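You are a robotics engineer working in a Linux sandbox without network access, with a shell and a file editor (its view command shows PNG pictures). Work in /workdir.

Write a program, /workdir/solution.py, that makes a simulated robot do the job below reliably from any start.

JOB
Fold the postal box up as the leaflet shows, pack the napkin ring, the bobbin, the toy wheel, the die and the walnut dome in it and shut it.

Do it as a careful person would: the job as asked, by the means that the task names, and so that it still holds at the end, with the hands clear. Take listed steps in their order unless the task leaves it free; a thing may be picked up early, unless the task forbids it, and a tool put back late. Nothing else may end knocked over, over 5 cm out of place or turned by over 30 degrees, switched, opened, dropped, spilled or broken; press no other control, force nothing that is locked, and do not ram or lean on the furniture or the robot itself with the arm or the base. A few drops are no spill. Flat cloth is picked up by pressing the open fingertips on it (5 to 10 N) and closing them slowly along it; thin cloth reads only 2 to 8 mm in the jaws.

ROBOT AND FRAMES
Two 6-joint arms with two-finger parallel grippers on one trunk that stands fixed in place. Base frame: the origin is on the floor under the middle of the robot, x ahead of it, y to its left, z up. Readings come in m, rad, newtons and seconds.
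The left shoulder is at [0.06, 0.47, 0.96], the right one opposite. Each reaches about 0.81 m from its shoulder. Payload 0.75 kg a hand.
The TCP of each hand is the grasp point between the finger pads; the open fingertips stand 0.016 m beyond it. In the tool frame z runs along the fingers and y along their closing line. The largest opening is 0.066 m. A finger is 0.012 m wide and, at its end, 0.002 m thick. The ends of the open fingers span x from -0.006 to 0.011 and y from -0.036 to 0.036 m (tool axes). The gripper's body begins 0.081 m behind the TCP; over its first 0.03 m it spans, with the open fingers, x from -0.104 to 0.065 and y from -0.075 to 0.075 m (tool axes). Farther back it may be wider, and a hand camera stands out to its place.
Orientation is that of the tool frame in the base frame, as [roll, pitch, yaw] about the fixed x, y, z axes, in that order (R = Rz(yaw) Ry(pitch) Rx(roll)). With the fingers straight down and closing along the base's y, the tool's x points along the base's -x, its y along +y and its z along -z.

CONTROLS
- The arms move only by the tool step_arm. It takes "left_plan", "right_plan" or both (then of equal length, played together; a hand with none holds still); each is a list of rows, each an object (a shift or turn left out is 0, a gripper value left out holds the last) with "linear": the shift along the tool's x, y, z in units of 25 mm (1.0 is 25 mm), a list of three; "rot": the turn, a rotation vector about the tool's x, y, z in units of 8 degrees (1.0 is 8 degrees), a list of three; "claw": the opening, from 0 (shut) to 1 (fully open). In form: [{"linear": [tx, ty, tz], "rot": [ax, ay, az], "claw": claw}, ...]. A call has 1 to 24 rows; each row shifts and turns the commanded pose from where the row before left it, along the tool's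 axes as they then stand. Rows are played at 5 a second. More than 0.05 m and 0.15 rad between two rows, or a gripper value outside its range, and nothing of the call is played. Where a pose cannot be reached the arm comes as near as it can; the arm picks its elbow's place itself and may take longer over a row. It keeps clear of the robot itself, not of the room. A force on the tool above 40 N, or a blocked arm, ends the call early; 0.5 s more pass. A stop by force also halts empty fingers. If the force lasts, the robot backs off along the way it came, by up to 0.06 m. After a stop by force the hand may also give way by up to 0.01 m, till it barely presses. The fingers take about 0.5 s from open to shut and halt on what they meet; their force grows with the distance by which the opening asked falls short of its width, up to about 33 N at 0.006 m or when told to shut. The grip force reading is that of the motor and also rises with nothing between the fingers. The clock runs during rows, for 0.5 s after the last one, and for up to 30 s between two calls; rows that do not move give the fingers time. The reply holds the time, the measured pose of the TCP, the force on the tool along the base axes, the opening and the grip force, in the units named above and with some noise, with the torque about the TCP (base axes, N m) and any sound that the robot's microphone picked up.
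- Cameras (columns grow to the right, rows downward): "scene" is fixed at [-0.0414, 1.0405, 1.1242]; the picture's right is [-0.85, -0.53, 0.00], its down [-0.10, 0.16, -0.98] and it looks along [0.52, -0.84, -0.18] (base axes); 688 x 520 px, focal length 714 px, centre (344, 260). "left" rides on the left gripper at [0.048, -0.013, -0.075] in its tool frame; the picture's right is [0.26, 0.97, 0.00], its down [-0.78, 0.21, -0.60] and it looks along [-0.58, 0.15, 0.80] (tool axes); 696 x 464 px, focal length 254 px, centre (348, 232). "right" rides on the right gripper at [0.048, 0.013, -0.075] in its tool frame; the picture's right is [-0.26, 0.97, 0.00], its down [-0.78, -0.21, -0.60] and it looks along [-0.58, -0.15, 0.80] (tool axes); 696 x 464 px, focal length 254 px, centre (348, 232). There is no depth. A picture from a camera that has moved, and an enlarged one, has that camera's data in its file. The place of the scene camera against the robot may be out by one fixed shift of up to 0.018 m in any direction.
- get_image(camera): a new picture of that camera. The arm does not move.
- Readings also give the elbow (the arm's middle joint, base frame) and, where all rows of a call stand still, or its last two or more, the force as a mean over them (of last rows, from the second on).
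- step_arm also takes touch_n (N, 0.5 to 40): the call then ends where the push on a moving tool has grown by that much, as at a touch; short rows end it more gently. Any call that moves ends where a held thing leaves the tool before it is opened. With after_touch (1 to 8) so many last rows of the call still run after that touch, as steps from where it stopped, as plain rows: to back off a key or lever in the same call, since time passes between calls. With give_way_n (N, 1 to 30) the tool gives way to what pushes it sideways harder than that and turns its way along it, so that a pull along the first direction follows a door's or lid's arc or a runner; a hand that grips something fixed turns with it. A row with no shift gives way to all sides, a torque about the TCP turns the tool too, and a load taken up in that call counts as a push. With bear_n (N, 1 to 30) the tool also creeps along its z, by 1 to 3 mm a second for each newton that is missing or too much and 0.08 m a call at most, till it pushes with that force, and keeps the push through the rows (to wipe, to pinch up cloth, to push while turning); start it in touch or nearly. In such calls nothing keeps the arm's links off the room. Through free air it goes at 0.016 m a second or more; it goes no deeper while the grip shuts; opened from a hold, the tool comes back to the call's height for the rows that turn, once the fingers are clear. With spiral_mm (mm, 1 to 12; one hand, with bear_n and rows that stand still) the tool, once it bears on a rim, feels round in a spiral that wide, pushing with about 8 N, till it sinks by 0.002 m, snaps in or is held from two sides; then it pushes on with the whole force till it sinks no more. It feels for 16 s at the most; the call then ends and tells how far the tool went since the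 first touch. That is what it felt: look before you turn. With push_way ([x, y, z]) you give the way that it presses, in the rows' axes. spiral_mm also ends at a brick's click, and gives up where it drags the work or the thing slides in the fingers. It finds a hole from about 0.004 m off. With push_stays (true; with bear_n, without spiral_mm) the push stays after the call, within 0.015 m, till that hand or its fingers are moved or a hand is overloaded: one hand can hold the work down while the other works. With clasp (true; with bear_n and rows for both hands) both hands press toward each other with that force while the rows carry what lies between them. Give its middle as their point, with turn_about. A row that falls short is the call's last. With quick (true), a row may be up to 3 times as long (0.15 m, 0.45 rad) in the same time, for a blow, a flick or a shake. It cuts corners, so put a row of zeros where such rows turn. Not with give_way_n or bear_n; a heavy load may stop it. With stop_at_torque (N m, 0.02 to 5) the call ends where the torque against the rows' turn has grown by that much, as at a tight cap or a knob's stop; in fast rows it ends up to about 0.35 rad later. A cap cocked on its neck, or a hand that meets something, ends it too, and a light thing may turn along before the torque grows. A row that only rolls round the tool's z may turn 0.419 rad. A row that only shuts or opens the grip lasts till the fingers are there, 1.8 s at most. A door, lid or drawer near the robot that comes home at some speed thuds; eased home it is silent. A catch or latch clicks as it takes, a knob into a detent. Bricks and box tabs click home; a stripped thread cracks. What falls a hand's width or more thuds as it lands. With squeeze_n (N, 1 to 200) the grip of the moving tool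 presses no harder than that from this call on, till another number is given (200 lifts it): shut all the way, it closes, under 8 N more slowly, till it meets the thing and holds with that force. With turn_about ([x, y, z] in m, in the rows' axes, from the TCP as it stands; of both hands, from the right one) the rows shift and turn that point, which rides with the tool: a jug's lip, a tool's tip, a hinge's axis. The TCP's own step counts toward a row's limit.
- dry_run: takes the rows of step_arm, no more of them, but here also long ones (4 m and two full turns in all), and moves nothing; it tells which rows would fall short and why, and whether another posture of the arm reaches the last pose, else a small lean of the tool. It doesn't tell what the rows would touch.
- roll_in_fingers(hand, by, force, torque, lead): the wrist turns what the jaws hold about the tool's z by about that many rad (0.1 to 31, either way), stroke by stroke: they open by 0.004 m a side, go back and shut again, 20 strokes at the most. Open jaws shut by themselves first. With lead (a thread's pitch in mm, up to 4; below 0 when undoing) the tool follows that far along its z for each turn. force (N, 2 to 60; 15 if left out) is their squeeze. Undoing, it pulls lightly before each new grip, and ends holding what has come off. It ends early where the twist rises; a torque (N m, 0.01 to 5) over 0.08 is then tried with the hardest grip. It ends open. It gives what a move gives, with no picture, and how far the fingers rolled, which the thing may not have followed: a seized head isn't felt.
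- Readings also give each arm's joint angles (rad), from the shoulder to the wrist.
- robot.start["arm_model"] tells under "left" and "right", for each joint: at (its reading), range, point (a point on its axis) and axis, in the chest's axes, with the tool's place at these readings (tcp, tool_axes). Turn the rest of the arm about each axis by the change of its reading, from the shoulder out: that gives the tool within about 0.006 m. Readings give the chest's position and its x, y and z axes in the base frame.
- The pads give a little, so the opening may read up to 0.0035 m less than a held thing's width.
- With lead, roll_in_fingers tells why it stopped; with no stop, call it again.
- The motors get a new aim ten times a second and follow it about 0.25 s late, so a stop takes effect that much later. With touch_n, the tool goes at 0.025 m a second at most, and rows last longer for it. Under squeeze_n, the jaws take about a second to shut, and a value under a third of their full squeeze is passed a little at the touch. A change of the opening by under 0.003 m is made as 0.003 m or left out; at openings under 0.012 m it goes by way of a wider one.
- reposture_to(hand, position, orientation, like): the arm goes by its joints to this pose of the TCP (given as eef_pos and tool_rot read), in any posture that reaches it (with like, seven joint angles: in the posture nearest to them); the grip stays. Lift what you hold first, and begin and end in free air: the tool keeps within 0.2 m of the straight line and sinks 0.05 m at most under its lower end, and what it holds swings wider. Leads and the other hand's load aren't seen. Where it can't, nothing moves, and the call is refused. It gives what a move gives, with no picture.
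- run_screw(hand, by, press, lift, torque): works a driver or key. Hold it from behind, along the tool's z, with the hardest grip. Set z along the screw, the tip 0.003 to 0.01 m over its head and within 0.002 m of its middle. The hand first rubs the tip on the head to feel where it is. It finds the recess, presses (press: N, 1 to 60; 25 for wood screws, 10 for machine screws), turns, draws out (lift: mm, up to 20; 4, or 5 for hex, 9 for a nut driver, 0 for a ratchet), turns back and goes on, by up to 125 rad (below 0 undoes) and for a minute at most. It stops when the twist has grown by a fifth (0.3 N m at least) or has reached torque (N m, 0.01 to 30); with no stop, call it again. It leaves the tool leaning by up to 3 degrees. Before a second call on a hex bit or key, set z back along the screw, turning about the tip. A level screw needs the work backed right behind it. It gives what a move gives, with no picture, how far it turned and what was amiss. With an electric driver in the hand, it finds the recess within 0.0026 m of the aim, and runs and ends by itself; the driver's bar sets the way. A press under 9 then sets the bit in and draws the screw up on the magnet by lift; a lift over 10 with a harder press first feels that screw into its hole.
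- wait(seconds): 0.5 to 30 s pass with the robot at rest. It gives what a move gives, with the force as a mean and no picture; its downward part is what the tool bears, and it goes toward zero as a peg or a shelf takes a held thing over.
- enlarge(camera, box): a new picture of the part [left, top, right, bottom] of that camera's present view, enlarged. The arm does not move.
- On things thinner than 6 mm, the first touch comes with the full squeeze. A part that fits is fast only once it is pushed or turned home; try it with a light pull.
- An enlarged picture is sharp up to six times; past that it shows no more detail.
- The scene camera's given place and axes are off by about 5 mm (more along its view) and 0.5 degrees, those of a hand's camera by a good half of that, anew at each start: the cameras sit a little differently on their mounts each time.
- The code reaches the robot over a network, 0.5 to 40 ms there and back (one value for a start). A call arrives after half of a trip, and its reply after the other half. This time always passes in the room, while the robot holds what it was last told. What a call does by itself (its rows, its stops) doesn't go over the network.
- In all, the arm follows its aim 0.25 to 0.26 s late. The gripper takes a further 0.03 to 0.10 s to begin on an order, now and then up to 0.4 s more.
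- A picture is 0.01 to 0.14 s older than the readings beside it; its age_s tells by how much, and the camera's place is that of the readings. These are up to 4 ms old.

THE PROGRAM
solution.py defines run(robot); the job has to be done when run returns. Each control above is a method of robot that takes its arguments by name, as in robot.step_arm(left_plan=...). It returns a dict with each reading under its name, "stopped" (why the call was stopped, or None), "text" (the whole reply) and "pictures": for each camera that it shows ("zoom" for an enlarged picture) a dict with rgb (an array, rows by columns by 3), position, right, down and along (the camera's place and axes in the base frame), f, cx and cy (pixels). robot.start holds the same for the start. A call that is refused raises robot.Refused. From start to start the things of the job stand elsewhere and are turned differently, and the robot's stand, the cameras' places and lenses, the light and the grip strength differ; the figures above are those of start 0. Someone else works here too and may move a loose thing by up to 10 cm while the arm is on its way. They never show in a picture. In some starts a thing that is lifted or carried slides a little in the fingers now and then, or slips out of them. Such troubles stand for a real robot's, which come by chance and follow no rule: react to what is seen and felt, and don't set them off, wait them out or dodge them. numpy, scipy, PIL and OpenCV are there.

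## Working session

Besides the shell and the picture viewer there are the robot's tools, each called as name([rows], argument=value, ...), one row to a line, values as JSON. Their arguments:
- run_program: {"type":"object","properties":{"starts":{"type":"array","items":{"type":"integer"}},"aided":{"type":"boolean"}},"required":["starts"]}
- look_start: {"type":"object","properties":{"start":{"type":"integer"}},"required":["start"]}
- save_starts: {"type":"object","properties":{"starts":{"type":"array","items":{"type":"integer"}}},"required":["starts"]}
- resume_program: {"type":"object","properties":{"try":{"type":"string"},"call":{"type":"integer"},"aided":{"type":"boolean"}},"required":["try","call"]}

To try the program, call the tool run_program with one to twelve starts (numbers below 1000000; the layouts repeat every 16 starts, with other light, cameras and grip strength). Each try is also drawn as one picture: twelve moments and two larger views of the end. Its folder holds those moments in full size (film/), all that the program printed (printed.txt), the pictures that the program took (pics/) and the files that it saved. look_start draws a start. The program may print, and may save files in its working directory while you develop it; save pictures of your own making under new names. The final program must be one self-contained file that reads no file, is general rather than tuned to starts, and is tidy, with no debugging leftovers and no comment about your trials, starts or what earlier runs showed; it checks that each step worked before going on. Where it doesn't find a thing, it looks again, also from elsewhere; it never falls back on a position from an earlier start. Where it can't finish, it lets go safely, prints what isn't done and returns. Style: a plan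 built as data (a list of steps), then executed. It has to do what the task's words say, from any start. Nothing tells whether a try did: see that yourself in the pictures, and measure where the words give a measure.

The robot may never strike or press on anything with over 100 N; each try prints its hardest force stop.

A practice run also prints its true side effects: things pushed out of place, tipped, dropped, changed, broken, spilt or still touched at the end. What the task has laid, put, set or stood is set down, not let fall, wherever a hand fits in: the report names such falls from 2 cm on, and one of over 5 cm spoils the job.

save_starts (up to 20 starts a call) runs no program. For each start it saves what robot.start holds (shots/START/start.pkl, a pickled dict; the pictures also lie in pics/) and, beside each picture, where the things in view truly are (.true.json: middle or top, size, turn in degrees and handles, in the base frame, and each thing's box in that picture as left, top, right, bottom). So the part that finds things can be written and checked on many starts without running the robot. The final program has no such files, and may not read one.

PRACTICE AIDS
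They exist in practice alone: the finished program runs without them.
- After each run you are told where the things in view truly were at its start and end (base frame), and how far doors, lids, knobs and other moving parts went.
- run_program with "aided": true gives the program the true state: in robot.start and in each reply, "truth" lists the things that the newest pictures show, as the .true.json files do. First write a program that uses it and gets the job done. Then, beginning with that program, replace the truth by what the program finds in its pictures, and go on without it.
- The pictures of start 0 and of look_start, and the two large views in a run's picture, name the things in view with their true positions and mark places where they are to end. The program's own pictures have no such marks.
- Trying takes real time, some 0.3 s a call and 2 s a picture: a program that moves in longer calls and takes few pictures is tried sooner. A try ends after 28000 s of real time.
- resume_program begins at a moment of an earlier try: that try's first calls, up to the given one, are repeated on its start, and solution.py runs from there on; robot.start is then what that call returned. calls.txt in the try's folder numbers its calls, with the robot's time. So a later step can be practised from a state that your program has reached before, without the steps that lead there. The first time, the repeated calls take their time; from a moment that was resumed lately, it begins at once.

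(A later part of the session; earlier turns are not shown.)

View /tmp/ends.png

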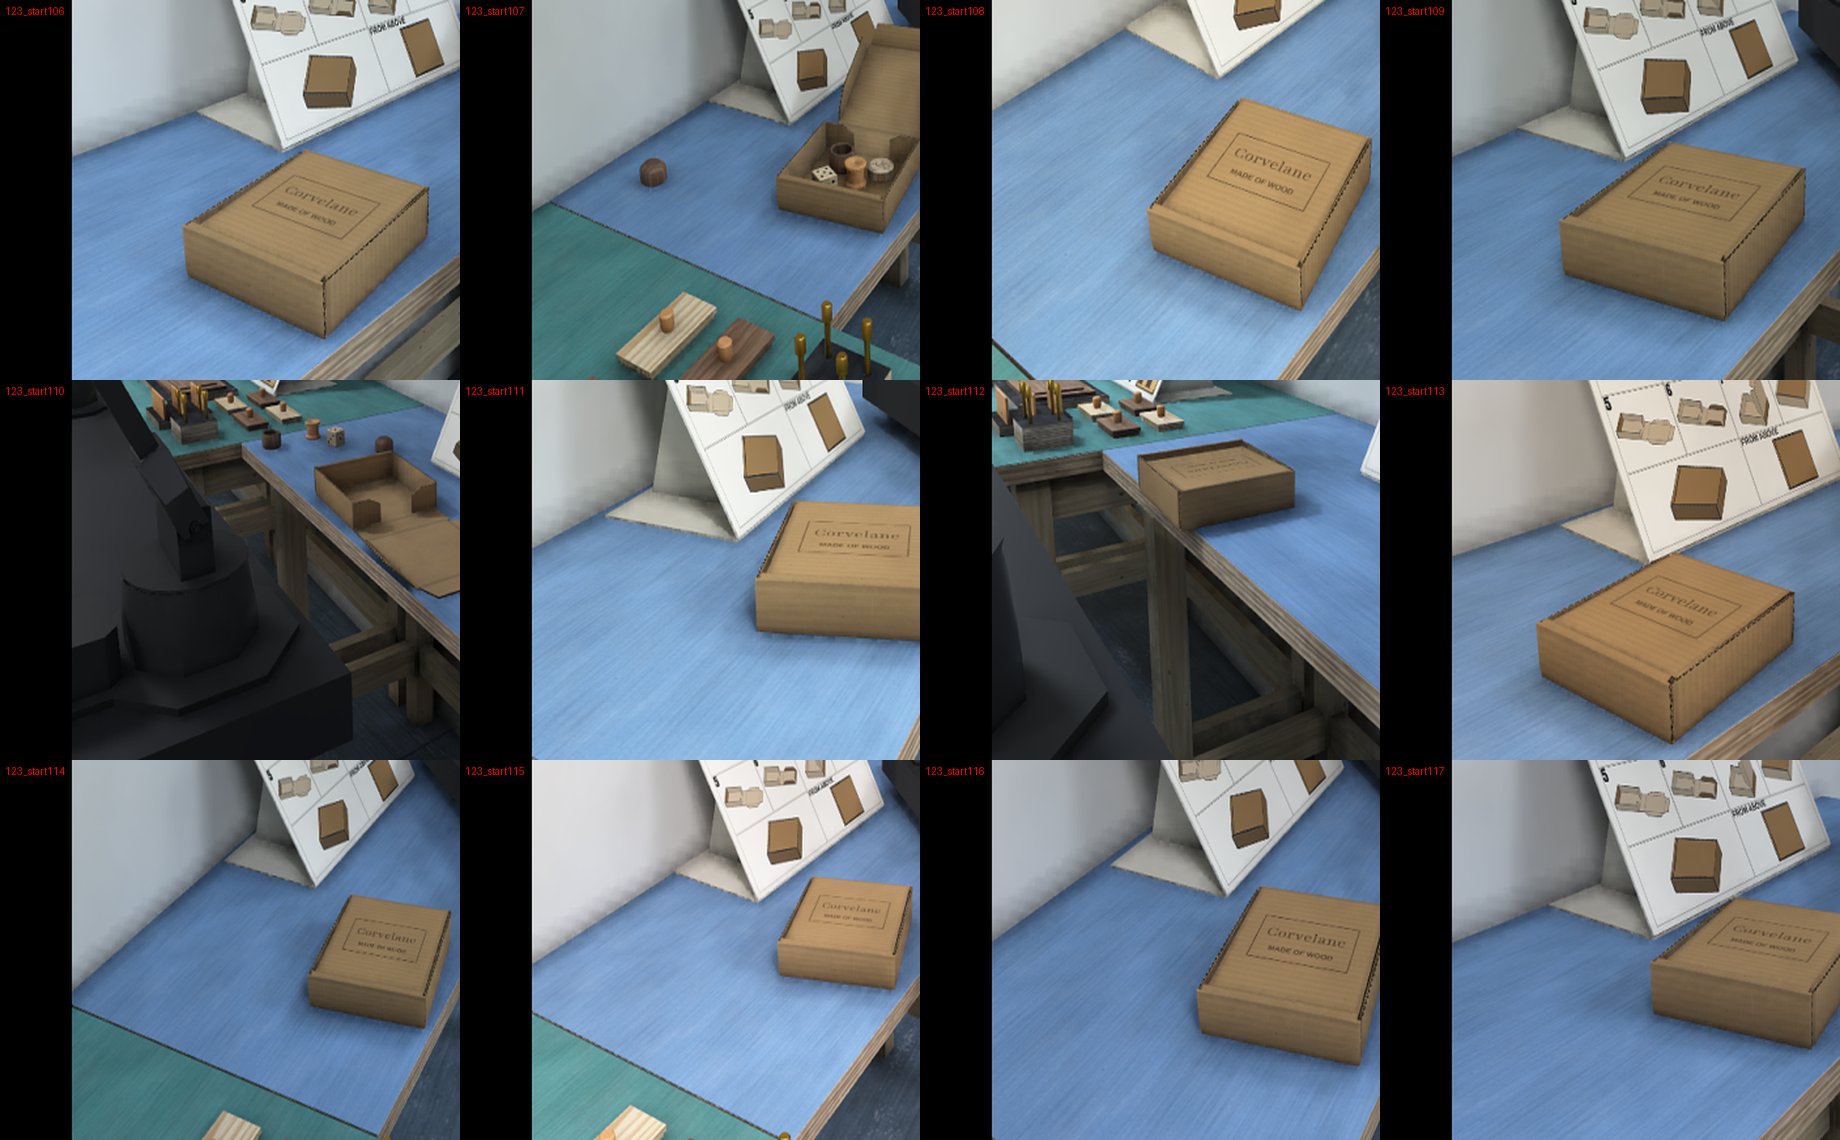

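```bash
cd /workdir; cat src/m_run.py; cat src/l_plan.py
```

```text
# ---------------------------------------------------------------- the job

def make_plan():
    plan = [Fold(f"{side} side", *angles) for side in ("right", "left") for angles in ((24, 30), (55, 68), (84, 89, True))]
    plan += [Ear(f"{side} {end} ear") for end in ("front", "back") for side in ("right", "left")]
    plan += [Fold("inner wall", 16, 21), Bend("inner wall", 40, 54), Fold("inner wall", 74, 84, True)]
    plan += [Bend("front wall", 13, 21), Lock()]
    plan += [Fold(f"{side} lid wing", *angles) for side in ("right", "left") for angles in ((50, 68), (88, 94, True))]
    plan += [Fold("lid flap", 25, 54, True), Fold("lid flap", 50, 56, True)]
    return plan + [Lift(), Raise(), *map(Pack, ITEMS), Shut(), Home()]


def let_go(world):
    """After a mishap: set down what is carried, open the fingers and lift the hands clear, a pinning hand last."""
    for arm in sorted(world.arms.values(), key=lambda arm: abs(arm.width - 4 * MM) < MM):
        if arm.load:
            put_back(world, arm)
            continue
        p, R = arm.pose()
        if arm.tip()[2] > TABLE + 0.1 and world.gaps(arm.hand, p[None], R[None], arm.width)[0] > 0.01:
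            continue
        back = unit(UP - R[:, 2])
        try:
            arm.opening = arm.width if arm.squeeze < 5 else arm.opening
            arm.move([(p + UP * 4 * MM, R)])
            arm.grip(min(OPEN, arm.width + 0.014 * (arm.squeeze > 2)), squeeze_n=200)
            arm.move([(p + back * 0.03, R), (p + back * 0.05 + UP * 0.035, R)], step=12 * MM)
        except (Failed, world.robot.Refused):
            with suppress(Failed, world.robot.Refused):
                arm.grip(min(OPEN, arm.width + 0.014 * (arm.squeeze > 2)), squeeze_n=200)
                arm.swing(arm.q - [0, 0.2, 0, 0, 0, 0])


def take_stock(world, step):
    """Find out anew how the box and the things lie."""
    let_go(world)
    world.disturbed(15 * MM, 6 * DEG)
    near, far = sorted(HANDS, key=lambda hand: np.linalg.norm(world.arms[hand].tip()[:2] - world.place[:2]))
    try:
        world.rest(far)
    except Failed:                                              # the near arm may be in its way
        world.rest(near)
        world.rest(far)
    world.inspect(near, step.panels)
    if world.items:
        find_items(world, list(world.items))


def carry_out(world, planner, steps):
    """Do the first of these steps, and try again till the pictures show it done."""
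    step, tries = steps[0], 0.0
    unsure = isinstance(step, Shut)                             # the lid has not been in view while packing
    while unsure or not step.done(world):
        if tries >= step.tries + unsure:
            raise Failed(f"could not {step.what}")
        way = None
        try:
            if unsure:
                take_stock(world, step)
                unsure = False
                continue
            way = planner.prepare(steps)
            if way.role is None:
                world.rest(HANDS[way.hand == "left"])
            step.do(world, way, *[planner] * isinstance(step, Pack))
            tries += 1
        except Exception as trouble:
            print(f"Trying to {step.what}: {trouble}.")
            note_trouble(world, trouble)
            tries, unsure = tries + getattr(trouble, "weight", 1), True
            if way and not isinstance(trouble, Moved):
                planner.distrust(step, way)


def run(robot):
    world, plan = World(robot), make_plan()
    packing = [step for step in plan if isinstance(step, Pack)]
    try:
        survey(world)
        planner = Planner(world)
        while plan:
            carry_out(world, planner, plan)
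            plan = [step for step in packing if step not in plan and not step.done(world)] + plan[1:]
        print("The box is folded, packed and shut.")
    except Exception as trouble:
        print(f"Giving up: {trouble}. Not done: {'; '.join(step.what for step in plan)}.")
        with suppress(Failed, robot.Refused):
            let_go(world)
    for hand in HANDS:
        with suppress(Failed, robot.Refused):
            world.rest(hand)


# ---------------------------------------------------------------- where the box has to lie for each step

ENOUGH = 0.15                                                   # the least score at which a way is taken


def fitness(way, hand, places, world, solids):
    """How well a hand can go a way with the box at each place; 1 is ample room in the joints and all round."""
    t, B = box_frame(places)
    fit = np.full(len(places), -1.0)
    wrists = placed(way.p - 0.2 * way.R[..., 2], t, B) - shoulder(hand)
    i = np.flatnonzero((wrists ** 2).sum(2).max(1) < 0.602 ** 2)
    if len(i):
        p, R = placed(way.p, t[i], B[i]), B[i, None] @ way.R
        q = inverse(hand, p, R)
        fit[i] = np.minimum(joint_margin(q) / 0.12, -distance(placed(way.support, t[i], B[i]), [world.table]).max(1) / 0.012)
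        p, R, q, i = (part[fit[i] > 0] for part in (p, R, q, i))
    if len(i):
        gaps = np.minimum(distance(placed(way.outline, t[i], B[i]), solids).min(1),
                          distance(link_points(hand, q, p, R), solids).min((1, 2)) - 0.035)
        fit[i] = np.minimum(fit[i], gaps / 0.015)
    return np.minimum(fit, 1.3) - way.cost


def best_ways(ways, places, world, solids):
    """For each place the best score, and the numbers of that way and of its hand."""
    front = int(level(world.place[2]) @ (shoulder("right") - shoulder("left")) > 0)
    best, choice, known = np.full(len(places), -1.0), np.zeros((len(places), 2), int), {}
    for k in np.argsort([way.cost for way in ways]):
        way = ways[k]
        if not all(len(suit) for _, suit, _ in way.helpers):
            continue
        for h in {None: (0, 1), "left": (0,), "right": (1,), "front": (front,), "back": (1 - front,)}[way.role]:
            i = np.flatnonzero(best < 1.3 - way.cost)
            score = fitness(way, HANDS[h], places[i], world, solids)
            for n, (holders, suit, _) in enumerate(way.helpers):
                if (h, n) not in known:
                    known[h, n] = np.array([fitness(other, HANDS[1 - h], places, world, solids) for other in holders])
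                score = np.minimum(score, known[h, n][suit][:, i].max(0)) + 0.01 * score
            better = score > best[i]
            best[i[better]], choice[i[better]] = score[better], (k, h)
    return best, choice


def chosen(world, ways, choice):
    """The way with these numbers, and for each task of the other hand the best way that keeps clear of this arm."""
    def score(holder, links):
        fit = fitness(holder, other, world.place[None], world, world.fixed)[0]
        gap = cdist(placed(BODY, holder.p, holder.R).reshape(-1, 3), links.reshape(-1, 3)).min()
        return fit > 0, min(fit, (gap - 0.045) / 0.02 - holder.cost)

    way, other, (t, B) = ways[choice[0]], HANDS[1 - choice[1]], box_frame(world.place)
    way.hand, p, R = HANDS[choice[1]], placed(way.p, t, B), B @ way.R
    links = world.point_in_box(link_points(way.hand, inverse(way.hand, p, R), p, R))
    way.holders = [max((holders[k] for k in suit), key=lambda holder: score(holder, links[during]))
                   for holders, suit, during in way.helpers]
    for holder in way.holders:
        holder.hand = other
    return way


def card_points(angles):
    """Points along the card's cut edges and over its panels, box frame."""
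    frames = panel_frames(angles)
    grid = np.array(list(product(np.arange(-320, 180, 30), np.arange(-120, 121, 30)))) * MM
    return np.vstack([edge_points(angles, slice(None, None, 6))[0]] + [
        grid[inside(PANELS[name]["poly"], grid)] @ R[:, :2].T + t for name, (R, t) in frames.items()])


def lying(stages, places, world):
    """How well the card lies at each place, at all these angles: clear of what stands round it, its base on the table."""
    t, B = box_frame(places)
    over = distance(placed(np.c_[PANELS["base"]["poly"], np.zeros(4)], t, B), [world.table]).max(1)
    pts = np.unique(np.vstack([card_points(angles) for angles in stages]).round(4), axis=0)
    return np.minimum(distance(placed(pts, t, B), world.fixed).min(1) / 0.012, 0.95 - over / 0.07)


def stages_of(step, angles):
    """The card's angles before a step, half way and after it. Any stroke may take its panel past the upright."""
    after = step.result(angles)
    upright = [bent(angles, step.name, 90)] if isinstance(step, Fold) else []
    return [angles, {name: (angles[name] + after[name]) / 2 for name in angles}, after, *upright]


def low_points(angles, ways=()):
    """Where the card and the hands come as low as the things stand, box frame."""
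    pts = np.vstack([card_points(angles), *(way.outline for way in ways)])
    return pts[pts[:, 2] < 0.042]


class Planner:
    """Chooses a place of the box for each step, gets it there, and clears the things out of its way."""

    def __init__(self, world):
        self.world, self.known, self.tables, self.reaches = world, {}, {}, {}
        self.passed_on, self.failed = set(), []
        centre, axes_of, half, _ = world.table

        def grid(margin, *steps):
            spans = (np.arange(margin - size, size - margin, step) for size, step in zip(half, steps))
            return centre[:2] + np.array(list(product(*spans))) @ axes_of[:2, :2].T

        square = np.arctan2(*axes_of[1::-1, 0])
        square += np.pi * (abs(wrap(square - world.place[2])) > np.pi / 2)
        headings = {round(wrap(square + a * DEG - world.place[2]) / (4 * DEG)) for a in (-20, -10, 0, 10, 20)}
        places = np.array([(*spot, world.place[2] + k * 4 * DEG) for spot in grid(0.05, 0.02, 0.012) for k in headings])
        far = np.array([np.linalg.norm(places[:, :2] - shoulder(hand)[:2], axis=1) for hand in HANDS])
        near = (far.min(0) < 0.7) & (far.max(0) < 0.9)
        self.places = places[near & (lying([dict.fromkeys(NAMES[1:], 90 * DEG)], places, world) > 0.45)]
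        spots = grid(0.04, 0.02, 0.02)
        room = distance(np.c_[spots, np.full(len(spots), TABLE + 0.045)], world.fixed)
        self.nooks = spots[(room > 0) & (room <= 0.045)]
        self.spots = spots[(room > 0.045) & (np.linalg.norm(spots - world.place[:2] - 0.25 * level(square)[:2], axis=1) < 0.45)]

    def ways(self, step, angles):
        key = step, *(round(a / (6 * DEG)) for a in angles.values())
            self.known[key] = step.ways(angles)
            for way in self.known[key]:
                way.cost += sum(0.15 for failed, R in self.failed if failed is step and np.abs(way.R[1] - R).max() < 0.08)

    def distrust(self, step, way):
        """Prefer other ways to one that has failed."""
        self.failed.append((step, way.R[1]))
        self.forget(step)

    def forget(self, step):
        self.known, self.tables = ({key: value for key, value in kept.items() if key[0] is not step}
                                   for kept in (self.known, self.tables))

    def scores(self, step, angles, places, slack=0.0):
        """The step's ways, with the best score and the choice among them at each place."""
        ways, lies = self.ways(step, angles), lying(stages_of(step, angles), places, self.world) + slack
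        score, choice = np.full(len(lies), -1.0), np.zeros((len(lies), 2), int)
        if isinstance(step, Pack):
            score = step.scores(self.world, ways, angles, places) if step.name in self.world.items else lies
        else:
            score[lies > 0], choice[lies > 0] = best_ways(ways, places[lies > 0], self.world, self.world.fixed)
        return ways, np.minimum(score, lies), choice

    def room_left(self, ways, choice, angles, places, names):
        """How far the card and the hand stay from each of these things, at each place."""
        t, B = box_frame(places)
        at = np.einsum("kni,nij->nkj", np.array([self.world.items[name] for name in names]).reshape(-1, 1, 3) - t, B)
        gaps = cKDTree(low_points(angles)[:, :2]).query(at[..., :2])[0]
        for k in np.unique(choice[:, 0]):
            pts, i = ways[k].outline[ways[k].outline[:, 2] < 0.042, :2], choice[:, 0] == k
            gaps[i] = np.minimum(gaps[i], cKDTree(pts).query(at[i, :, :2])[0])
        return gaps

    def route(self, steps, angles, stuck, drags):
        """For each step a place of the box, the way that suits there, the card's angles and the cost."""
        world, places, names = self.world, np.vstack([self.world.place, self.places]), list(self.world.items)
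        moved = np.array(list(product((0, 1), repeat=len(names))), bool).reshape(2 ** len(names), -1)
        value = (0.4 * moved.sum(1) ** 2 + moved @ [50 * (name in stuck) for name in names])[:, None]
        apart, spin = cdist(places[:, :2], places[:, :2]), cdist(places[:, 2:], places[:, 2:])
        efforts = np.where(spin <= 1.8 * apart, 0.8 + 2 * apart + spin, 30).astype("f4") * ~np.eye(len(places), dtype=bool)
        last, stages, stay, loaded = np.zeros(1, int), [], True, bool(world.packed)
        for step in steps:
            key = step, *(at.tobytes() for at in world.items.values() if isinstance(step, Pack))
            if key not in self.tables:
                self.tables[key] = angles, *self.scores(step, angles, self.places)
            planned, ways, score, choice = self.tables[key]
            here = self.scores(step, planned if stages else angles, places[:1], 0.5) if stay else (ways, [-1], choice[:1])
            score, choice, stay = np.r_[here[1], score], np.vstack([here[2], choice]), here[1][0] > ENOUGH
            i = np.flatnonzero(score >= min(ENOUGH, score.max()))
            cost = np.where(score[i] > ENOUGH, (1.3 - np.minimum(score[i], 1.3)) ** 3, 8 + 12 * (score[i] <= 0))
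            gaps = np.vstack([self.room_left(w, choice[k], angles, places[k], names) + slack
                              for w, k, slack in ((here[0], i[i == 0], 0.008), (ways, i[i > 0], 0))])
            moving = efforts[i][:, last] * np.float32(1 + loaded + max(drags - 1, 0) * (not stages))
            before = np.array([(moving + row).argmin(1) for row in value.astype("f4")])
            value = np.take_along_axis(value, before, 1) + moving[np.arange(len(i)), before]
            value += cost + 40 * (~moved @ (gaps < 0.04).T)
            stages.append((i, before, cost, (here[0], ways), choice, angles))
            angles, last = step.result(angles), i
            if isinstance(step, Pack):
                moved, loaded = moved | (np.array(names) == step.name), True
        (subset, k), route = np.unravel_index(value.argmin(), value.shape), []
        for i, before, cost, ways, choice, angles in stages[::-1]:
            route.insert(0, (places[i[k]], ways[int(i[k] > 0)], choice[i[k]], angles, cost[k]))
            k = before[subset, k]
        return route

    def taken(self, route):
        """The table's ground that the card and the low parts of the hands need along a route."""
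        last = self.world.place
        pts = [placed(low_points(self.world.angles), *box_frame(last))]
        for place, ways, choice, angles, _ in route:
            pts.append(placed(low_points(angles, [ways[choice[0]]]), *box_frame(place)))
            between = np.linspace(last, place, int(np.linalg.norm((place - last)[:2]) / 0.03) + 2)[1:-1]
            pts += list(placed(low_points(angles), *box_frame(between)))
            last = place
        return cKDTree(np.vstack(pts)[:, :2])

    def reach(self, hand, lean):
        """How well a hand, at a lean, can hold a thing on each spot of the bare table."""
        if (hand, lean) not in self.reaches:
            p, R = holding("walnut dome", self.spots, lean, YAWS)
            score = np.minimum(joint_margin(inverse(hand, p, R)[..., None, :]) / 0.12, 1.3)
            i, j = np.nonzero(score > 0)
            score[i, j] = np.minimum(score[i, j], distance(placed(CORNERS, p[i, j], R[j]), self.world.fixed).min(1) / 0.02)
            self.reaches[hand, lean] = score.max(1) * (1 - (lean / 72) ** 2)
        return self.reaches[hand, lean]

    def free_spots(self, name, route=(), apart=0.068):
        others = np.array([at[:2] for other, at in self.world.items.items() if other != name] + [(9, 9)])
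        return (cdist(self.spots, others).min(1) > apart) & (self.taken(route).query(self.spots)[0] > 0.048)

    def stand(self, name, merit, onward):
        """Stand a thing on the spot of the highest merit that it can be brought to and taken on from."""
        world, best = self.world, (0, None)
        options, was = picks(world, name), world.items[name]
        can = np.max([np.minimum(score.max(), self.reach(*key)) for key, (score, _) in options.items()] + [0 * merit], 0)
        merit = np.where((can > 0) & (merit > 0), merit + np.minimum(can, 0.6), 0) - np.linalg.norm(self.spots - was[:2], axis=1)
        for k in np.argsort(-merit)[:40]:
            choice = merit[k] > 0 and best[0] < 0.5 and transport(world, name, options, self.spots[k])
            if choice:
                world.items[name] = np.r_[self.spots[k], choice[4]]
                best = max(best, (min(choice[0], onward()), k), key=lambda option: option[0])
                world.items[name] = was
        return best[1] is not None and carry(world, name, self.spots[best[1]])

    def park(self, name, route, packing):
        """Stand a thing off a route's ground, best where it is handy for packing, or else where the other hand can take it."""
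        def easily():
            now = max((score.max() - abs(lean) / 150 for (_, lean), (score, _) in picks(self.world, name).items()), default=0)
            return max(now / 5, min(now, self.scores(packing[0], packing[1][3], packing[1][0][None])[1][0]))

        keys = list(product(HANDS, LEANS))
        reach = np.max([self.reach(*key) for key in keys], 0)
        handy = np.maximum(np.max([self.reach(*key) - abs(key[1]) / 100 for key in keys], 0), 0.25 * reach)
        handy /= 1 + (cdist(self.spots, np.vstack([self.nooks, self.spots[reach < 0.2]])) < 0.09).sum(1) / 15   # open ground is better
        turns = [k for k in range(len(route) - 1, 0, -1) if (route[k][0] != route[k - 1][0]).any()]
        for stages, apart in [(len(route), 0.068), *((k, 0.057) for k in [len(route), *turns, 1])]:
            if self.stand(name, handy * self.free_spots(name, route[:stages], apart), easily):
                return True
        if name in self.passed_on:
            return False
        self.passed_on.add(name)
        tried, handy = picks(self.world, name), handy * self.free_spots(name, route[:1], 0.057)
        onward = np.max([np.minimum(self.reach(*key), np.minimum(self.reach(*key), handy).max())
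                         for key in keys if key not in tried] + [0 * handy], 0)
        return self.stand(name, onward * self.free_spots(name), easily)

    def free(self, name, route, packing):
        """Get a thing out of a nook, or else take away one of the things that hem it in."""
        items = self.world.items
        near = sorted((np.linalg.norm((at - items[name])[:2]), other) for other, at in items.items() if other != name)
        return self.world.closely(self.park, name, route, packing[name]) or any(
            self.park(other, route, packing[other]) for apart, other in near if apart < 0.11)

    def bring_nearer(self, name, to):
        """Stand a thing where a hand can take it on to a place in the box."""
        def onward():
            return (transport(world, name, picks(world, name), to, floor) or [0])[0]

        world, floor = self.world, TABLE + 2 * HALF
        merit = np.max([np.minimum(self.reach(hand, lean), hold_scores(
            world, hand, name, to, lean, YAWS, ITEMS[name][0] * MM + 0.008, floor).max()) for hand, lean in product(HANDS, LEANS)], 0)
        return self.stand(name, merit * self.free_spots(name), onward)

    def drag(self, to):
        """Press both fingertips on the card and slide it to a place, or as far that way as a hand can, if any can."""
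        world, ways = self.world, []
        start, walls = world.place.copy(), panel_solids(world.angles, 5 * MM)
        held = [item_solid(name, at, HALF) for name, at in world.packed.items()]
        spots = list(product((0, 35), (0, 35, -35)))
        if bend(world.angles, "back wall") < 6:                 # fingertips that slip would push a raised one down
            spots += [(-35, 0), (-35, 35), (-35, -35), (-180, 0), (-240, 0)]
        for (u, v), yaw, lean, opening in product(spots, range(0, 360, 45), (0, 15, -15, 30, -30, 42, -42), (56, 8)):
            if opening > 8 or held:
                R = axes(-UP, level(yaw * DEG)) @ turn(Y_ * lean * DEG)
                at = np.array([u, v, 1.5 + 4.8 * abs(sin(lean))]) * MM
                pose = at - R @ TIP, R, opening * MM
                tips = [at * [1, 1, 0] + s * R[:, 1] * opening * MM / 2 for s in (1, -1)]
                way = Way([raised(pose, 0.06), pose], (lean / 60) ** 2 + np.hypot(u + 40, v) / 900 + (opening < 56) / 4, tips)
                if way.room(walls, walls + held) > 0:
                    ways.append(way)
        across = world.table[1][:2, 1]
        sideways = np.r_[across * ((to - start)[:2] @ across), 0]
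        for corner in (to, start + sideways, to - sideways):
            path = np.linspace(start, corner, 7)
            lies = lying([world.angles], path, world)
            if lies.min() > min(lies[0], lies[-1], 0.6) - 0.2 and np.linalg.norm((corner - start)[:2]) > 0.01:
                break
        else:
            path = np.linspace(start, to, 7)
        solids = world.fixed + [item_solid(*item) for item in world.items.items()]
        scores = np.array([[np.minimum.accumulate(fitness(way, hand, path, world, solids)) for hand in HANDS] for way in ways])
        if not ways or scores[..., 1].max() <= ENOUGH:
            return False
        merit = np.where(scores > ENOUGH, scores + np.arange(7), -1)[..., 1:]
        k, h, far = np.unravel_index(merit.argmax(), merit.shape)
        self.slide(ways[k], world.arms[HANDS[h]], path[far + 1])
        return True

    def slide(self, way, arm, end):
        world, start = self.world, self.world.place.copy()
        world.rest(HANDS[arm.hand == "left"])
        world.travel(arm.hand, world.to_base(way.pose(0)))
        world.look(arm.hand)
        if np.linalg.norm((world.place - start)[:2]) > 0.025:
            return
        start = world.place.copy()
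        pose = world.to_base(way.pose(1))
        arm.move([raised(pose, 10 * MM)], step=12 * MM, free=True)
        arm.move([pose], step=4 * MM, rest=0)
        arm.bear(pose, 12)
        first, length = arm.tip(), np.linalg.norm((end - start)[:2])
        pull = np.r_[unit((end - start)[:2]), 0] * 4
        for part in np.array_split(np.linspace(start, end, int(length / 0.01) + 5)[1:], int(length / 0.06) + 1):
            arm.press([(t + B @ way.p[1], B @ way.R[1]) for t, B in zip(*box_frame(part))], 12, step=14 * MM, shove=pull)
            note(world, arm, "drag")
        share = (arm.tip() - first)[:2] @ (end - start)[:2] / length ** 2
        p, R = arm.pose()
        arm.move([(p + UP * 0.015, R), (p + UP * 0.08, R, OPEN)], step=15 * MM)
        world.place[:] = start + (end - start) * np.clip(share, 0, 1.1)
        world.disturbed(4 * MM + 0.05 * length, 3 * DEG)
        world.inspect(arm.hand, Raise.panels * int(bend(world.angles, "back wall") > 6))

    def prepare(self, steps):
        """Make the first of these steps possible, and give the way to do it."""
        world, step, stuck, drags, freed = self.world, steps[0], set(), 0, False
        angles = world.angles                                   # sliding the box leaves them as they are
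        for _ in range(16):
            route = self.route(steps, angles, stuck, drags)
            if not drags and (route[0][0] != world.place).any():            # go by the card's angles as they have turned out
                self.tables = {key: table for key, table in self.tables.items()
                               if key[0] is not step or table[1] is self.ways(step, angles)}
                route = self.route(steps, angles, stuck, drags)
            place, ways, choice, _, cost = route[0]
            report(world, route)
            packing = {later.name: (later, stage) for later, stage in zip(steps, route) if isinstance(later, Pack)}
            if cost > 10 and isinstance(step, Pack) and not freed:
                freed, step.relays = True, list(product(HANDS, HANDS))
                self.free(step.name, route, packing)
                self.forget(step)
                continue
            if cost > 10:
                raise Failed("there is no place for the box where the hands can do this")
            now, moving = self.taken(route[:1]), (place != world.place).any()
            in_way = [name for name, at in world.items.items() if now.query(at[:2])[0] < 0.03 + 0.008 * moving
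                      and name not in stuck and (moving or not isinstance(step, Pack))]
            if in_way:
                in_way.sort(key=lambda name: -max((score.max() for score, _ in picks(world, name).values()), default=0))
                stuck = set() if any(self.park(name, route, packing[name]) for name in in_way) else stuck | set(in_way)
            elif not moving:
                return chosen(world, ways, choice)
            elif self.drag(place):
                drags += 1
                if stuck:                                       # the card may have pushed these along
                    find_items(world, list(world.items))
            else:
                ways, score, choice = self.scores(step, angles, world.place[None], 0.5)
                if score[0] <= 0:
                    raise Failed("no hand can slide the box")
                return chosen(world, ways, choice[0])
        raise Failed("the box could not be brought into place")
```

```bash
cd /workdir; cat src/i_fold.py
```

```text
# ---------------------------------------------------------------- folding a panel with one hand
# One fingertip pins the card beside the crease while the other takes the panel's edge up and over.
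# Figures here are in mm and degrees.

LEVERS = {"side": 43, "wing": 35, "flap": 34, "inner wall": 43.5}


def sin(degrees):
    return np.sin(degrees * DEG)


def cos(degrees):
    return np.cos(degrees * DEG)


def bend(angles, name):
    """How far a panel is folded. The inner wall's two creases count as one."""
    return (angles[name] + (name == "inner wall") * angles["wall top"]) / DEG


def bent(angles, name, degrees):
    if name == "inner wall":
        return {**angles, name: degrees * DEG / 2, "wall top": degrees * DEG / 2}
    return {**angles, name: degrees * DEG}


def springs_back(name, peak):
    """The angle that a panel comes to rest at after being folded so far."""
    return 0.585 * (peak - (28 if name == "inner wall" else 14)) + 3


def jaw_gap(length, angle, pin, tilt):
    """The opening at which the outer finger touches the panel, the inner tip being so far from the crease."""
    along, normal = np.array([cos(angle), sin(angle)]), np.array([sin(angle), -cos(angle)])
    pts = np.r_[np.linspace(0, length, 200)[:, None] * along + 1.5 * normal, [length * along - 1.5 * normal]]
    across, up = ((pts - (-pin, 1.5)) @ [[cos(tilt), -sin(tilt)], [sin(tilt), cos(tilt)]]).T
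    return np.max((across - np.tan(5.5 * DEG) * up)[up >= 0], initial=0)


def following(length, pin, start, first_tilt, tilt):
    """The panel's angle while its edge keeps its place on the tilting finger."""
    up = length * sin(start - first_tilt) + pin * (sin(tilt) - sin(first_tilt))
    return tilt + np.arcsin(np.clip(up / length, -1, 1)) / DEG


def prying(length, pin, start, first_tilt, most):
    """The tilts that lift the edge till closing the fingers can take over."""
    tilts = [first_tilt]
    while tilts[-1] < most and (len(tilts) < 3 or following(length, pin, start, first_tilt, tilts[-1]) - tilts[-1] < 38):
        tilts.append(min(most, tilts[-1] + min(1 + 0.25 * (tilts[-1] - first_tilt), 3)))
    return tilts[1:]


def rolling(length, pin, tilt, angle, end, most):
    """Pairs of tilt and panel angle that roll the panel over, so that the outer tip at last keeps its place on it."""
    def on_arc(a):
        return np.arctan2(lever * sin(a), pin + lever * cos(a)) / DEG

    lever = np.clip(pin * sin(most), 0.6 * length, 0.77 * length)
    top = min(most, on_arc(np.arange(90, 180)).max())
    angles = np.linspace(angle, end, int(max((top - tilt) / 3.5, (end - angle) / 7)) + 2)[1:]
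    ramp = tilt + (top - tilt) * np.minimum((angles - angle) / max(min(end, top + 70) - angle, 25), 1)
    return np.column_stack([np.where(angles > 125, np.minimum(ramp, on_arc(angles)), ramp), angles])


class Jaws:
    """Poses of a hand that closes across a crease. Places are given outwards and upwards from the crease."""

    def __init__(self, name, angles, along, flip, lean):
        two = name == "inner wall"
        at, self.out, self.up, self.axis = crease("wall top" if two else name, angles)
        self.at = at + (self.axis * along + self.out * 3.5 * two) * MM
        self.flip, self.lean = flip, lean

    def inner(self, tilt, opening, out, up=None):
        T = turn(self.axis * tilt * DEG)
        R = axes(T @ -self.up, self.flip * (T @ self.out)) @ turn(Y_ * self.lean * DEG)
        up = (1.5 + max(0, 2 * sin(tilt)) if up is None else up) + 4.8 * abs(sin(self.lean))
        return self.at + (self.out * out + self.up * up) * MM - R @ (TIP - Y_ * self.flip * opening * MM / 2), R, opening * MM

    def outer(self, tilt, opening, out, up=-1.5):
        return self.inner(tilt, opening, out - opening * cos(tilt), up - opening * sin(tilt))

    def landed(self, world, arm):
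        """The same jaws at the place along the crease where the hand has come down."""
        jaws = copy(self)
        jaws.at = self.at + self.axis * ((world.point_in_box(arm.tip()) - self.at) @ self.axis)
        return jaws

    def tip(self, world, arm, finger):
        """Where the inner (-1) or outer (1) fingertip is."""
        at = (world.point_in_box(arm.tip(finger * self.flip)) - self.at) / MM
        return at @ self.out, at @ self.up - 4.8 * abs(sin(self.lean))


class Fold:
    """One stroke, repeated if need be, that leaves a panel resting at no less than an angle."""

    tries = 8

    def __init__(self, name, least, aim, exact=False):
        self.name, self.least, self.aim, self.exact = name, least, aim, exact
        self.length = next(length for kind, length in LEVERS.items() if kind in name)
        self.what = f"fold the {name} to {least} degrees"
        self.panels = ["wall top"] * (name == "inner wall") + [name]
        self.stiff = exact and "side" in name                   # its ears meet the flat walls, so it needs a long lever
        self.extra = 0.0                                        # what the last stroke fell short by
        self.harder = 0.0                                       # too light a pinch drops the edge, too hard slides the card
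        self.lighter = 0.0                                      # how much less the hand bears down after force stops

    def done(self, world):
        return bend(world.angles, self.name) >= self.least

    def result(self, angles):
        return self.left_at(angles, self.aim)

    def left_at(self, angles, degrees):
        """The card's angles after a stroke. The flat walls bend a side's ears back as it goes over."""
        ears = {NAMES[k]: -13 * DEG for k in CARRIED[self.name][1:] if self.stiff}
        return bent({**angles, **ears}, self.name, max(degrees, bend(angles, self.name)))

    def reach(self, start):
        """Where the outer tip passes the edge and comes down, the opening, the first tilt and the stroke's last angle."""
        passing = self.length * cos(start) + 4 + 2 * sin(start)
        out = passing - 4 * self.stiff
        opening = 66 if self.stiff else min(66, out + self.length + 2)
        end = 150 if self.stiff else 180 if opening - out > 0.85 * self.length else 135
        if self.exact:
            end = min(end, (self.aim + self.extra - springs_back(self.name, 0)) / 0.585 + 4)
        return passing, out, opening, -np.arcsin(3 / opening) / DEG, end

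    def ways(self, angles):
        start = bend(angles, self.name)
        passing, out, opening, first, end = self.reach(start)
        pin, ways = opening - out, []
        others = panel_solids(angles, 8 * MM, [NAMES[k] for k in CARRIED[self.name]])
        near = panel_solids(angles, 3 * MM, [NAMES[k] for k in CARRIED[self.name]] + ["wall top"])
        rims = edge_points(angles, ~np.isin(EDGE_PANEL, CARRIED[self.name]))[0]
        tilts = (44, 39, 34) if start < 50 else (40, 35, 30) if self.stiff else (35, 30)
        places = (0,) if "wall" in self.name else (0, 25, -25)
        for most, along, flip, lean in product(tilts, places, (1, -1), (0, 10, -10, 20, -20, 30, -30)):
            jaws = Jaws(self.name, angles, along, flip, lean)
            last = min(end, most + 90)
            poses = [jaws.outer(first, opening, passing, 60), jaws.outer(first, opening, out),
                     jaws.inner(most * 0.6, opening - 10, -pin), jaws.inner(most, jaw_gap(self.length, last, pin, most), -pin)]
            gap = min(distance(rims, hand_solids(*pose)[:len(HAND_BLOCKS)]).min() for pose in poses[1:]) / MM
            cost = (abs(lean) / 40) ** 2 + abs(along) / 250 + (tilts[0] - most) / 35 + max(0, 12 - gap) / 40
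            way = Way(poses, cost, [jaws.at, jaws.at - jaws.out * pin * MM], jaws=jaws, most=most)
            if gap > 6 and way.room(others, near) > 0:
                ways.append(way)
        return ways

    def do(self, world, way):
        try:
            self.stroke(world, way)
        except Stopped:
            self.lighter = min(self.lighter + 3, 9)
            raise

    def stroke(self, world, way):
        arm, jaws, length = world.arms[way.hand], way.jaws, self.length
        passing, out, opening, tilt, end = self.reach(bend(world.angles, self.name))
        world.travel(arm.hand, world.to_base(jaws.outer(tilt, opening, passing, 60)))
        world.look(arm.hand, self.panels)
        start = angle = bend(world.angles, self.name)
        if self.done(world):
            return
        passing, out, opening, tilt, end = self.reach(start)
        landing = world.to_base((jaws.at + jaws.out * out * MM, np.eye(3)))[0]
        under = 4 * (start < 10 and distance(landing, [world.table]) > 14 * MM)     # beyond the table's edge
        tilt -= np.arcsin(under / opening) / DEG
        finger = -jaws.flip * (1 if under else 0.4)
        pose = world.to_base(jaws.outer(tilt, opening, out, -1.5 - under))
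        arm.move([world.to_base(jaws.outer(tilt, opening, passing, 30)), raised(pose, 12 * MM)], free=True)
        arm.settle(*raised(pose, 9 * MM)[:2], tries=1)
        arm.move([pose], step=3 * MM, rest=0)
        arm.bear(pose, 11, finger, (1,))
        jaws, opening = jaws.landed(world, arm), arm.width / MM
        pin = -jaws.tip(world, arm, -1)[0]
        note(world, arm, "touch")
        pose, arm.opening = world.to_base(jaws.inner(tilt, opening, -pin)), arm.width
        if start - tilt < 38:
            pose = world.to_base(jaws.inner(tilt, min(opening - 3.1, jaw_gap(length, start, pin, tilt) + 1), -pin))
            arm.press([pose], 11, finger, squeeze_n=8)
            arm.boost = min(arm.boost, 3)
        arm.bear(pose, 26 - self.lighter if start - tilt < 38 else 20, finger, (0.8, 1))
        note(world, arm, "down")
        pin = -jaws.tip(world, arm, -1)[0]
        inner = -pin
        if start - tilt < 38:
            tilt, angle, pin, inner = self.pry(world, arm, jaws, start, tilt, pin, way.most)
        if angle - tilt > 33:
            tilt, angle = self.roll(world, arm, jaws, tilt, angle, pin, inner, end, way.most)
        opening, inner = min(66, arm.width / MM + 8), jaws.tip(world, arm, -1)[0]
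        arm.opening = arm.width + MM
        arm.press([world.to_base(jaws.inner(tilt, opening, inner))], 12, -jaws.flip)
        arm.move([world.to_base(jaws.inner(tilt, opening, inner, 10)), world.to_base(jaws.inner(0, 66, inner, 60))],
                 step=10 * MM, spin=5 * DEG)
        world.angles = self.left_at(world.angles, springs_back(self.name, angle))
        world.disturbed()
        was = world.to_base((jaws.at, np.eye(3)))[0]
        world.inspect(arm.hand, self.panels)
        if bend(world.angles, self.name) < 5:
            slid = (world.point_in_box(was) - jaws.at) @ jaws.out > 3 * MM
            self.harder = -2 if slid or self.harder > 4 else self.harder + 2.5
            self.lighter = max(self.lighter - 2 * slid, 0)
        if start > 50:
            self.extra = np.clip(self.extra + self.aim - bend(world.angles, self.name), 0, 12)

    def pry(self, world, arm, jaws, start, first, pin, most):
        """Pinch the edge lightly and tilt the hand about the inner tip."""
        def gap(t):
            return jaw_gap(self.length, following(self.length, pin, start, first, t), pin, t)

        squeeze, tilt = 17 + max(43 - self.length, 0) / 4 + self.harder * (start < 5) - 0.3 * (start - first), first
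        arm.grip((gap(first) - 10) * MM, squeeze_n=squeeze)
        for _ in range(3):
            if arm.squeeze < 0.6 * squeeze:
                arm.grip(arm.opening)
        inner, inwards = jaws.tip(world, arm, -1)[0], -box_frame(world.place)[1] @ jaws.out
        pin += np.clip(arm.width / MM - gap(first) + 1.5, -8, 0)
        tilts, force = prying(self.length, pin, start, first, most), 28 - self.lighter
        for part in np.array_split(tilts, max(1, len(tilts) // 3)):
            off = arm.width / MM - gap(tilt)
            shut = min(arm.opening, (gap(part[-1]) + off - 6) * MM)
            shut = arm.opening if arm.opening - shut < 0.1 * MM else min(shut, arm.opening - 3.1 * MM)
            arm.play([(arm.joints_for(*world.to_base(jaws.inner(t, gap(t) + off, inner))[:2]), shut, force, -jaws.flip,
                       inwards * np.interp(t - first, (0, 3, 8, 28), (0, 6, 6, 4))) for t in part],
                     squeeze_n=max(4, squeeze - 0.5 * max(0, part.mean() - 8)))
            arm.adapt(force)
            tilt = part[-1]
            note(world, arm, f"pry {tilt:.0f} {gap(tilt) + off:.1f}", 2)
            lost = arm.width / MM - gap(tilt) - off
            if lost < -3 and arm.squeeze > 7 and arm.width > arm.opening + 2 * MM:      # the card has slid, but is still held
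                pin, squeeze = pin + lost, squeeze - 3
            elif lost < -4:
                break
        return tilt, following(self.length, pin, start, first, tilt), pin, inner

    def roll(self, world, arm, jaws, tilt, angle, pin, inner, end, most):
        """Close the fingers to take the panel over, then let it come back slowly."""
        def at(t, a, tight=1.5):
            gap = min(66, jaw_gap(self.length, a, pin, t))
            return *world.to_base(jaws.inner(t, gap - tight / 2, inner))[:2], max(gap - tight, 0) * MM

        angles = np.arange(angle, max(end, angle + 1))
        angle = angles[np.argmin([abs(jaw_gap(self.length, a, pin, tilt) - arm.width / MM) for a in angles])]
        arm.opening, path, passed = arm.width, rolling(self.length, pin, tilt, angle, max(end, angle + 1), most), []
        for part in np.array_split(path, (len(path) + 3) // 4):
            arm.press([at(*step) for step in part], 21 if part[-1][1] < 162 else 13, -jaws.flip, squeeze_n=12, spin=5 * DEG)
            passed += list(part)
            note(world, arm, f"roll {part[-1][0]:.0f} {part[-1][1]:.0f} {arm.opening / MM:.1f}", 2)
            if arm.width - arm.opening > 5 * MM:
                break
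        peak, arm.opening = passed[-1][1], arm.width
        if self.stiff and peak > 140:
            peak = self.crush(world, arm, jaws, passed[-1][0])
        loose = max(max(t for t, _ in passed) + 35, springs_back(self.name, peak) + 8)
        back = [step for step in passed[::-1] if step[1] > loose][1::2]
        back.append((back[-1][0] if back else passed[-1][0], min(loose, peak)))
        arm.boost = min(arm.boost, 2)
        arm.press([at(*step, 0) for step in back], 15, -jaws.flip, spin=6 * DEG, step=8 * MM)
        return back[-1][0], peak

    def crush(self, world, arm, jaws, tilt):
        """Bear on the panel with the outer fingertip alone. Gives the angle that it goes to."""
        out, up = jaws.tip(world, arm, 1)
        pose = world.to_base(jaws.outer(tilt - 12, arm.width / MM, out - 1.5, up - 3))
        arm.boost = 0.0
        for force in (20, 25 + self.extra / 3, 28 + self.extra / 3, 28 + self.extra / 3):
            if arm.force[2] < 28:
                arm.press([pose], force, jaws.flip, squeeze_n=22, spin=6.5 * DEG)
                arm.boost = min(arm.boost, 3)
                note(world, arm, "crush")
        out, up = jaws.tip(world, arm, 1)
        return np.arctan2(up - 3, out) / DEG
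```

```bash
cd /workdir; cat runs/123_start110/printed.txt | tail -40; cat runs/123_start107/printed.txt | tail -30
```

```text
Giving up: could not fold the right lid wing to 50 degrees. Not done: fold the right lid wing to 50 degrees; fold the right lid wing to 88 degrees; fold the left lid wing to 50 degrees; fold the left lid wing to 88 degrees; fold the lid flap to 25 degrees; fold the lid flap to 50 degrees; lift the lid; raise the back wall; pack the napkin ring; pack the bobbin; pack the toy wheel; pack the die; pack the walnut dome; shut the lid; press the lid home.
Trying to pack the walnut dome: the walnut dome is not in the fingers.
Trying to pack the walnut dome: there is no place for the box where the hands can do this.
Trying to pack the walnut dome: there is no place for the box where the hands can do this.
Trying to pack the walnut dome: there is no place for the box where the hands can do this.
Trying to pack the walnut dome: there is no place for the box where the hands can do this.
Trying to pack the walnut dome: there is no place for the box where the hands can do this.
Trying to pack the walnut dome: there is no place for the box where the hands can do this.
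Trying to pack the walnut dome: there is no place for the box where the hands can do this.
Giving up: could not pack the walnut dome. Not done: pack the walnut dome; shut the lid; press the lid home.
```

```bash
cd /workdir; ls runs/123_start110; ls runs/123_start110/pics | tail -70 | grep png | tr '\n' ' '; echo; sed -n 685,740p runs/123_start110/calls.txt | cut -c1-260
```

```text
calls.txt
film
film.png
pics
printed.txt
solution.py
530_left.png 546_left.png 549_left.png 564_left.png 568_right.png 575_left.png 588_left.png 594_right.png 603_right.png 607_right.png 613_left.png 640_right.png 655_left.png 659_right.png 671_right.png 675_left.png 679_right.png 683_right.png 703_right.png 706_right.png 709_right.png 726_right.png 729_right.png 746_right.png 748_right.png 764_right.png 766_right.png 782_right.png 785_right.png 802_right.png 804_right.png 820_right.png 822_right.png 838_right.png 840_right.png 
685 1332.4 s step_arm
686 1333.9 s step_arm
687 1335.1 s step_arm
688 1337.2 s step_arm
689 1341.5 s step_arm
690 1341.6 s get_image
691 1346.6 s step_arm
692 1346.6 s get_image
693 1349.3 s step_arm
694 1350.2 s step_arm
695 1351.6 s step_arm
696 1352.5 s step_arm
697 1353.6 s step_arm
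698 1354.4 s step_arm
699 1355.1 s step_arm
700 1357.0 s step_arm
701 1357.9 s step_arm
702 1358.8 s step_arm
703 1359.8 s step_arm
704 1361.2 s step_arm
705 1362.3 s step_arm
706 1364.3 s step_arm
707 1368.6 s step_arm
708 1368.6 s get_image
709 1373.3 s step_arm
710 1373.4 s get_image
711 1376.0 s step_arm
712 1377.0 s step_arm
713 1378.2 s step_arm
714 1378.9 s step_arm
715 1380.6 s step_arm
716 1381.3 s step_arm
717 1382.1 s step_arm
718 1383.6 s step_arm
719 1384.5 s step_arm
720 1385.5 s step_arm
721 1386.4 s step_arm
722 1387.7 s step_arm
723 1388.9 s step_arm
724 1390.8 s step_arm
725 1395.1 s step_arm
726 1395.2 s get_image
727 1400.5 s step_arm
728 1401.9 s step_arm
729 1401.9 s get_image
730 1404.6 s step_arm
731 1405.5 s step_arm
732 1406.8 s step_arm
733 1407.6 s step_arm
734 1408.7 s step_arm
735 1409.5 s step_arm
736 1410.3 s step_arm
737 1412.2 s step_arm
738 1413.2 s step_arm
739 1414.1 s step_arm
740 1415.0 s step_arm
```

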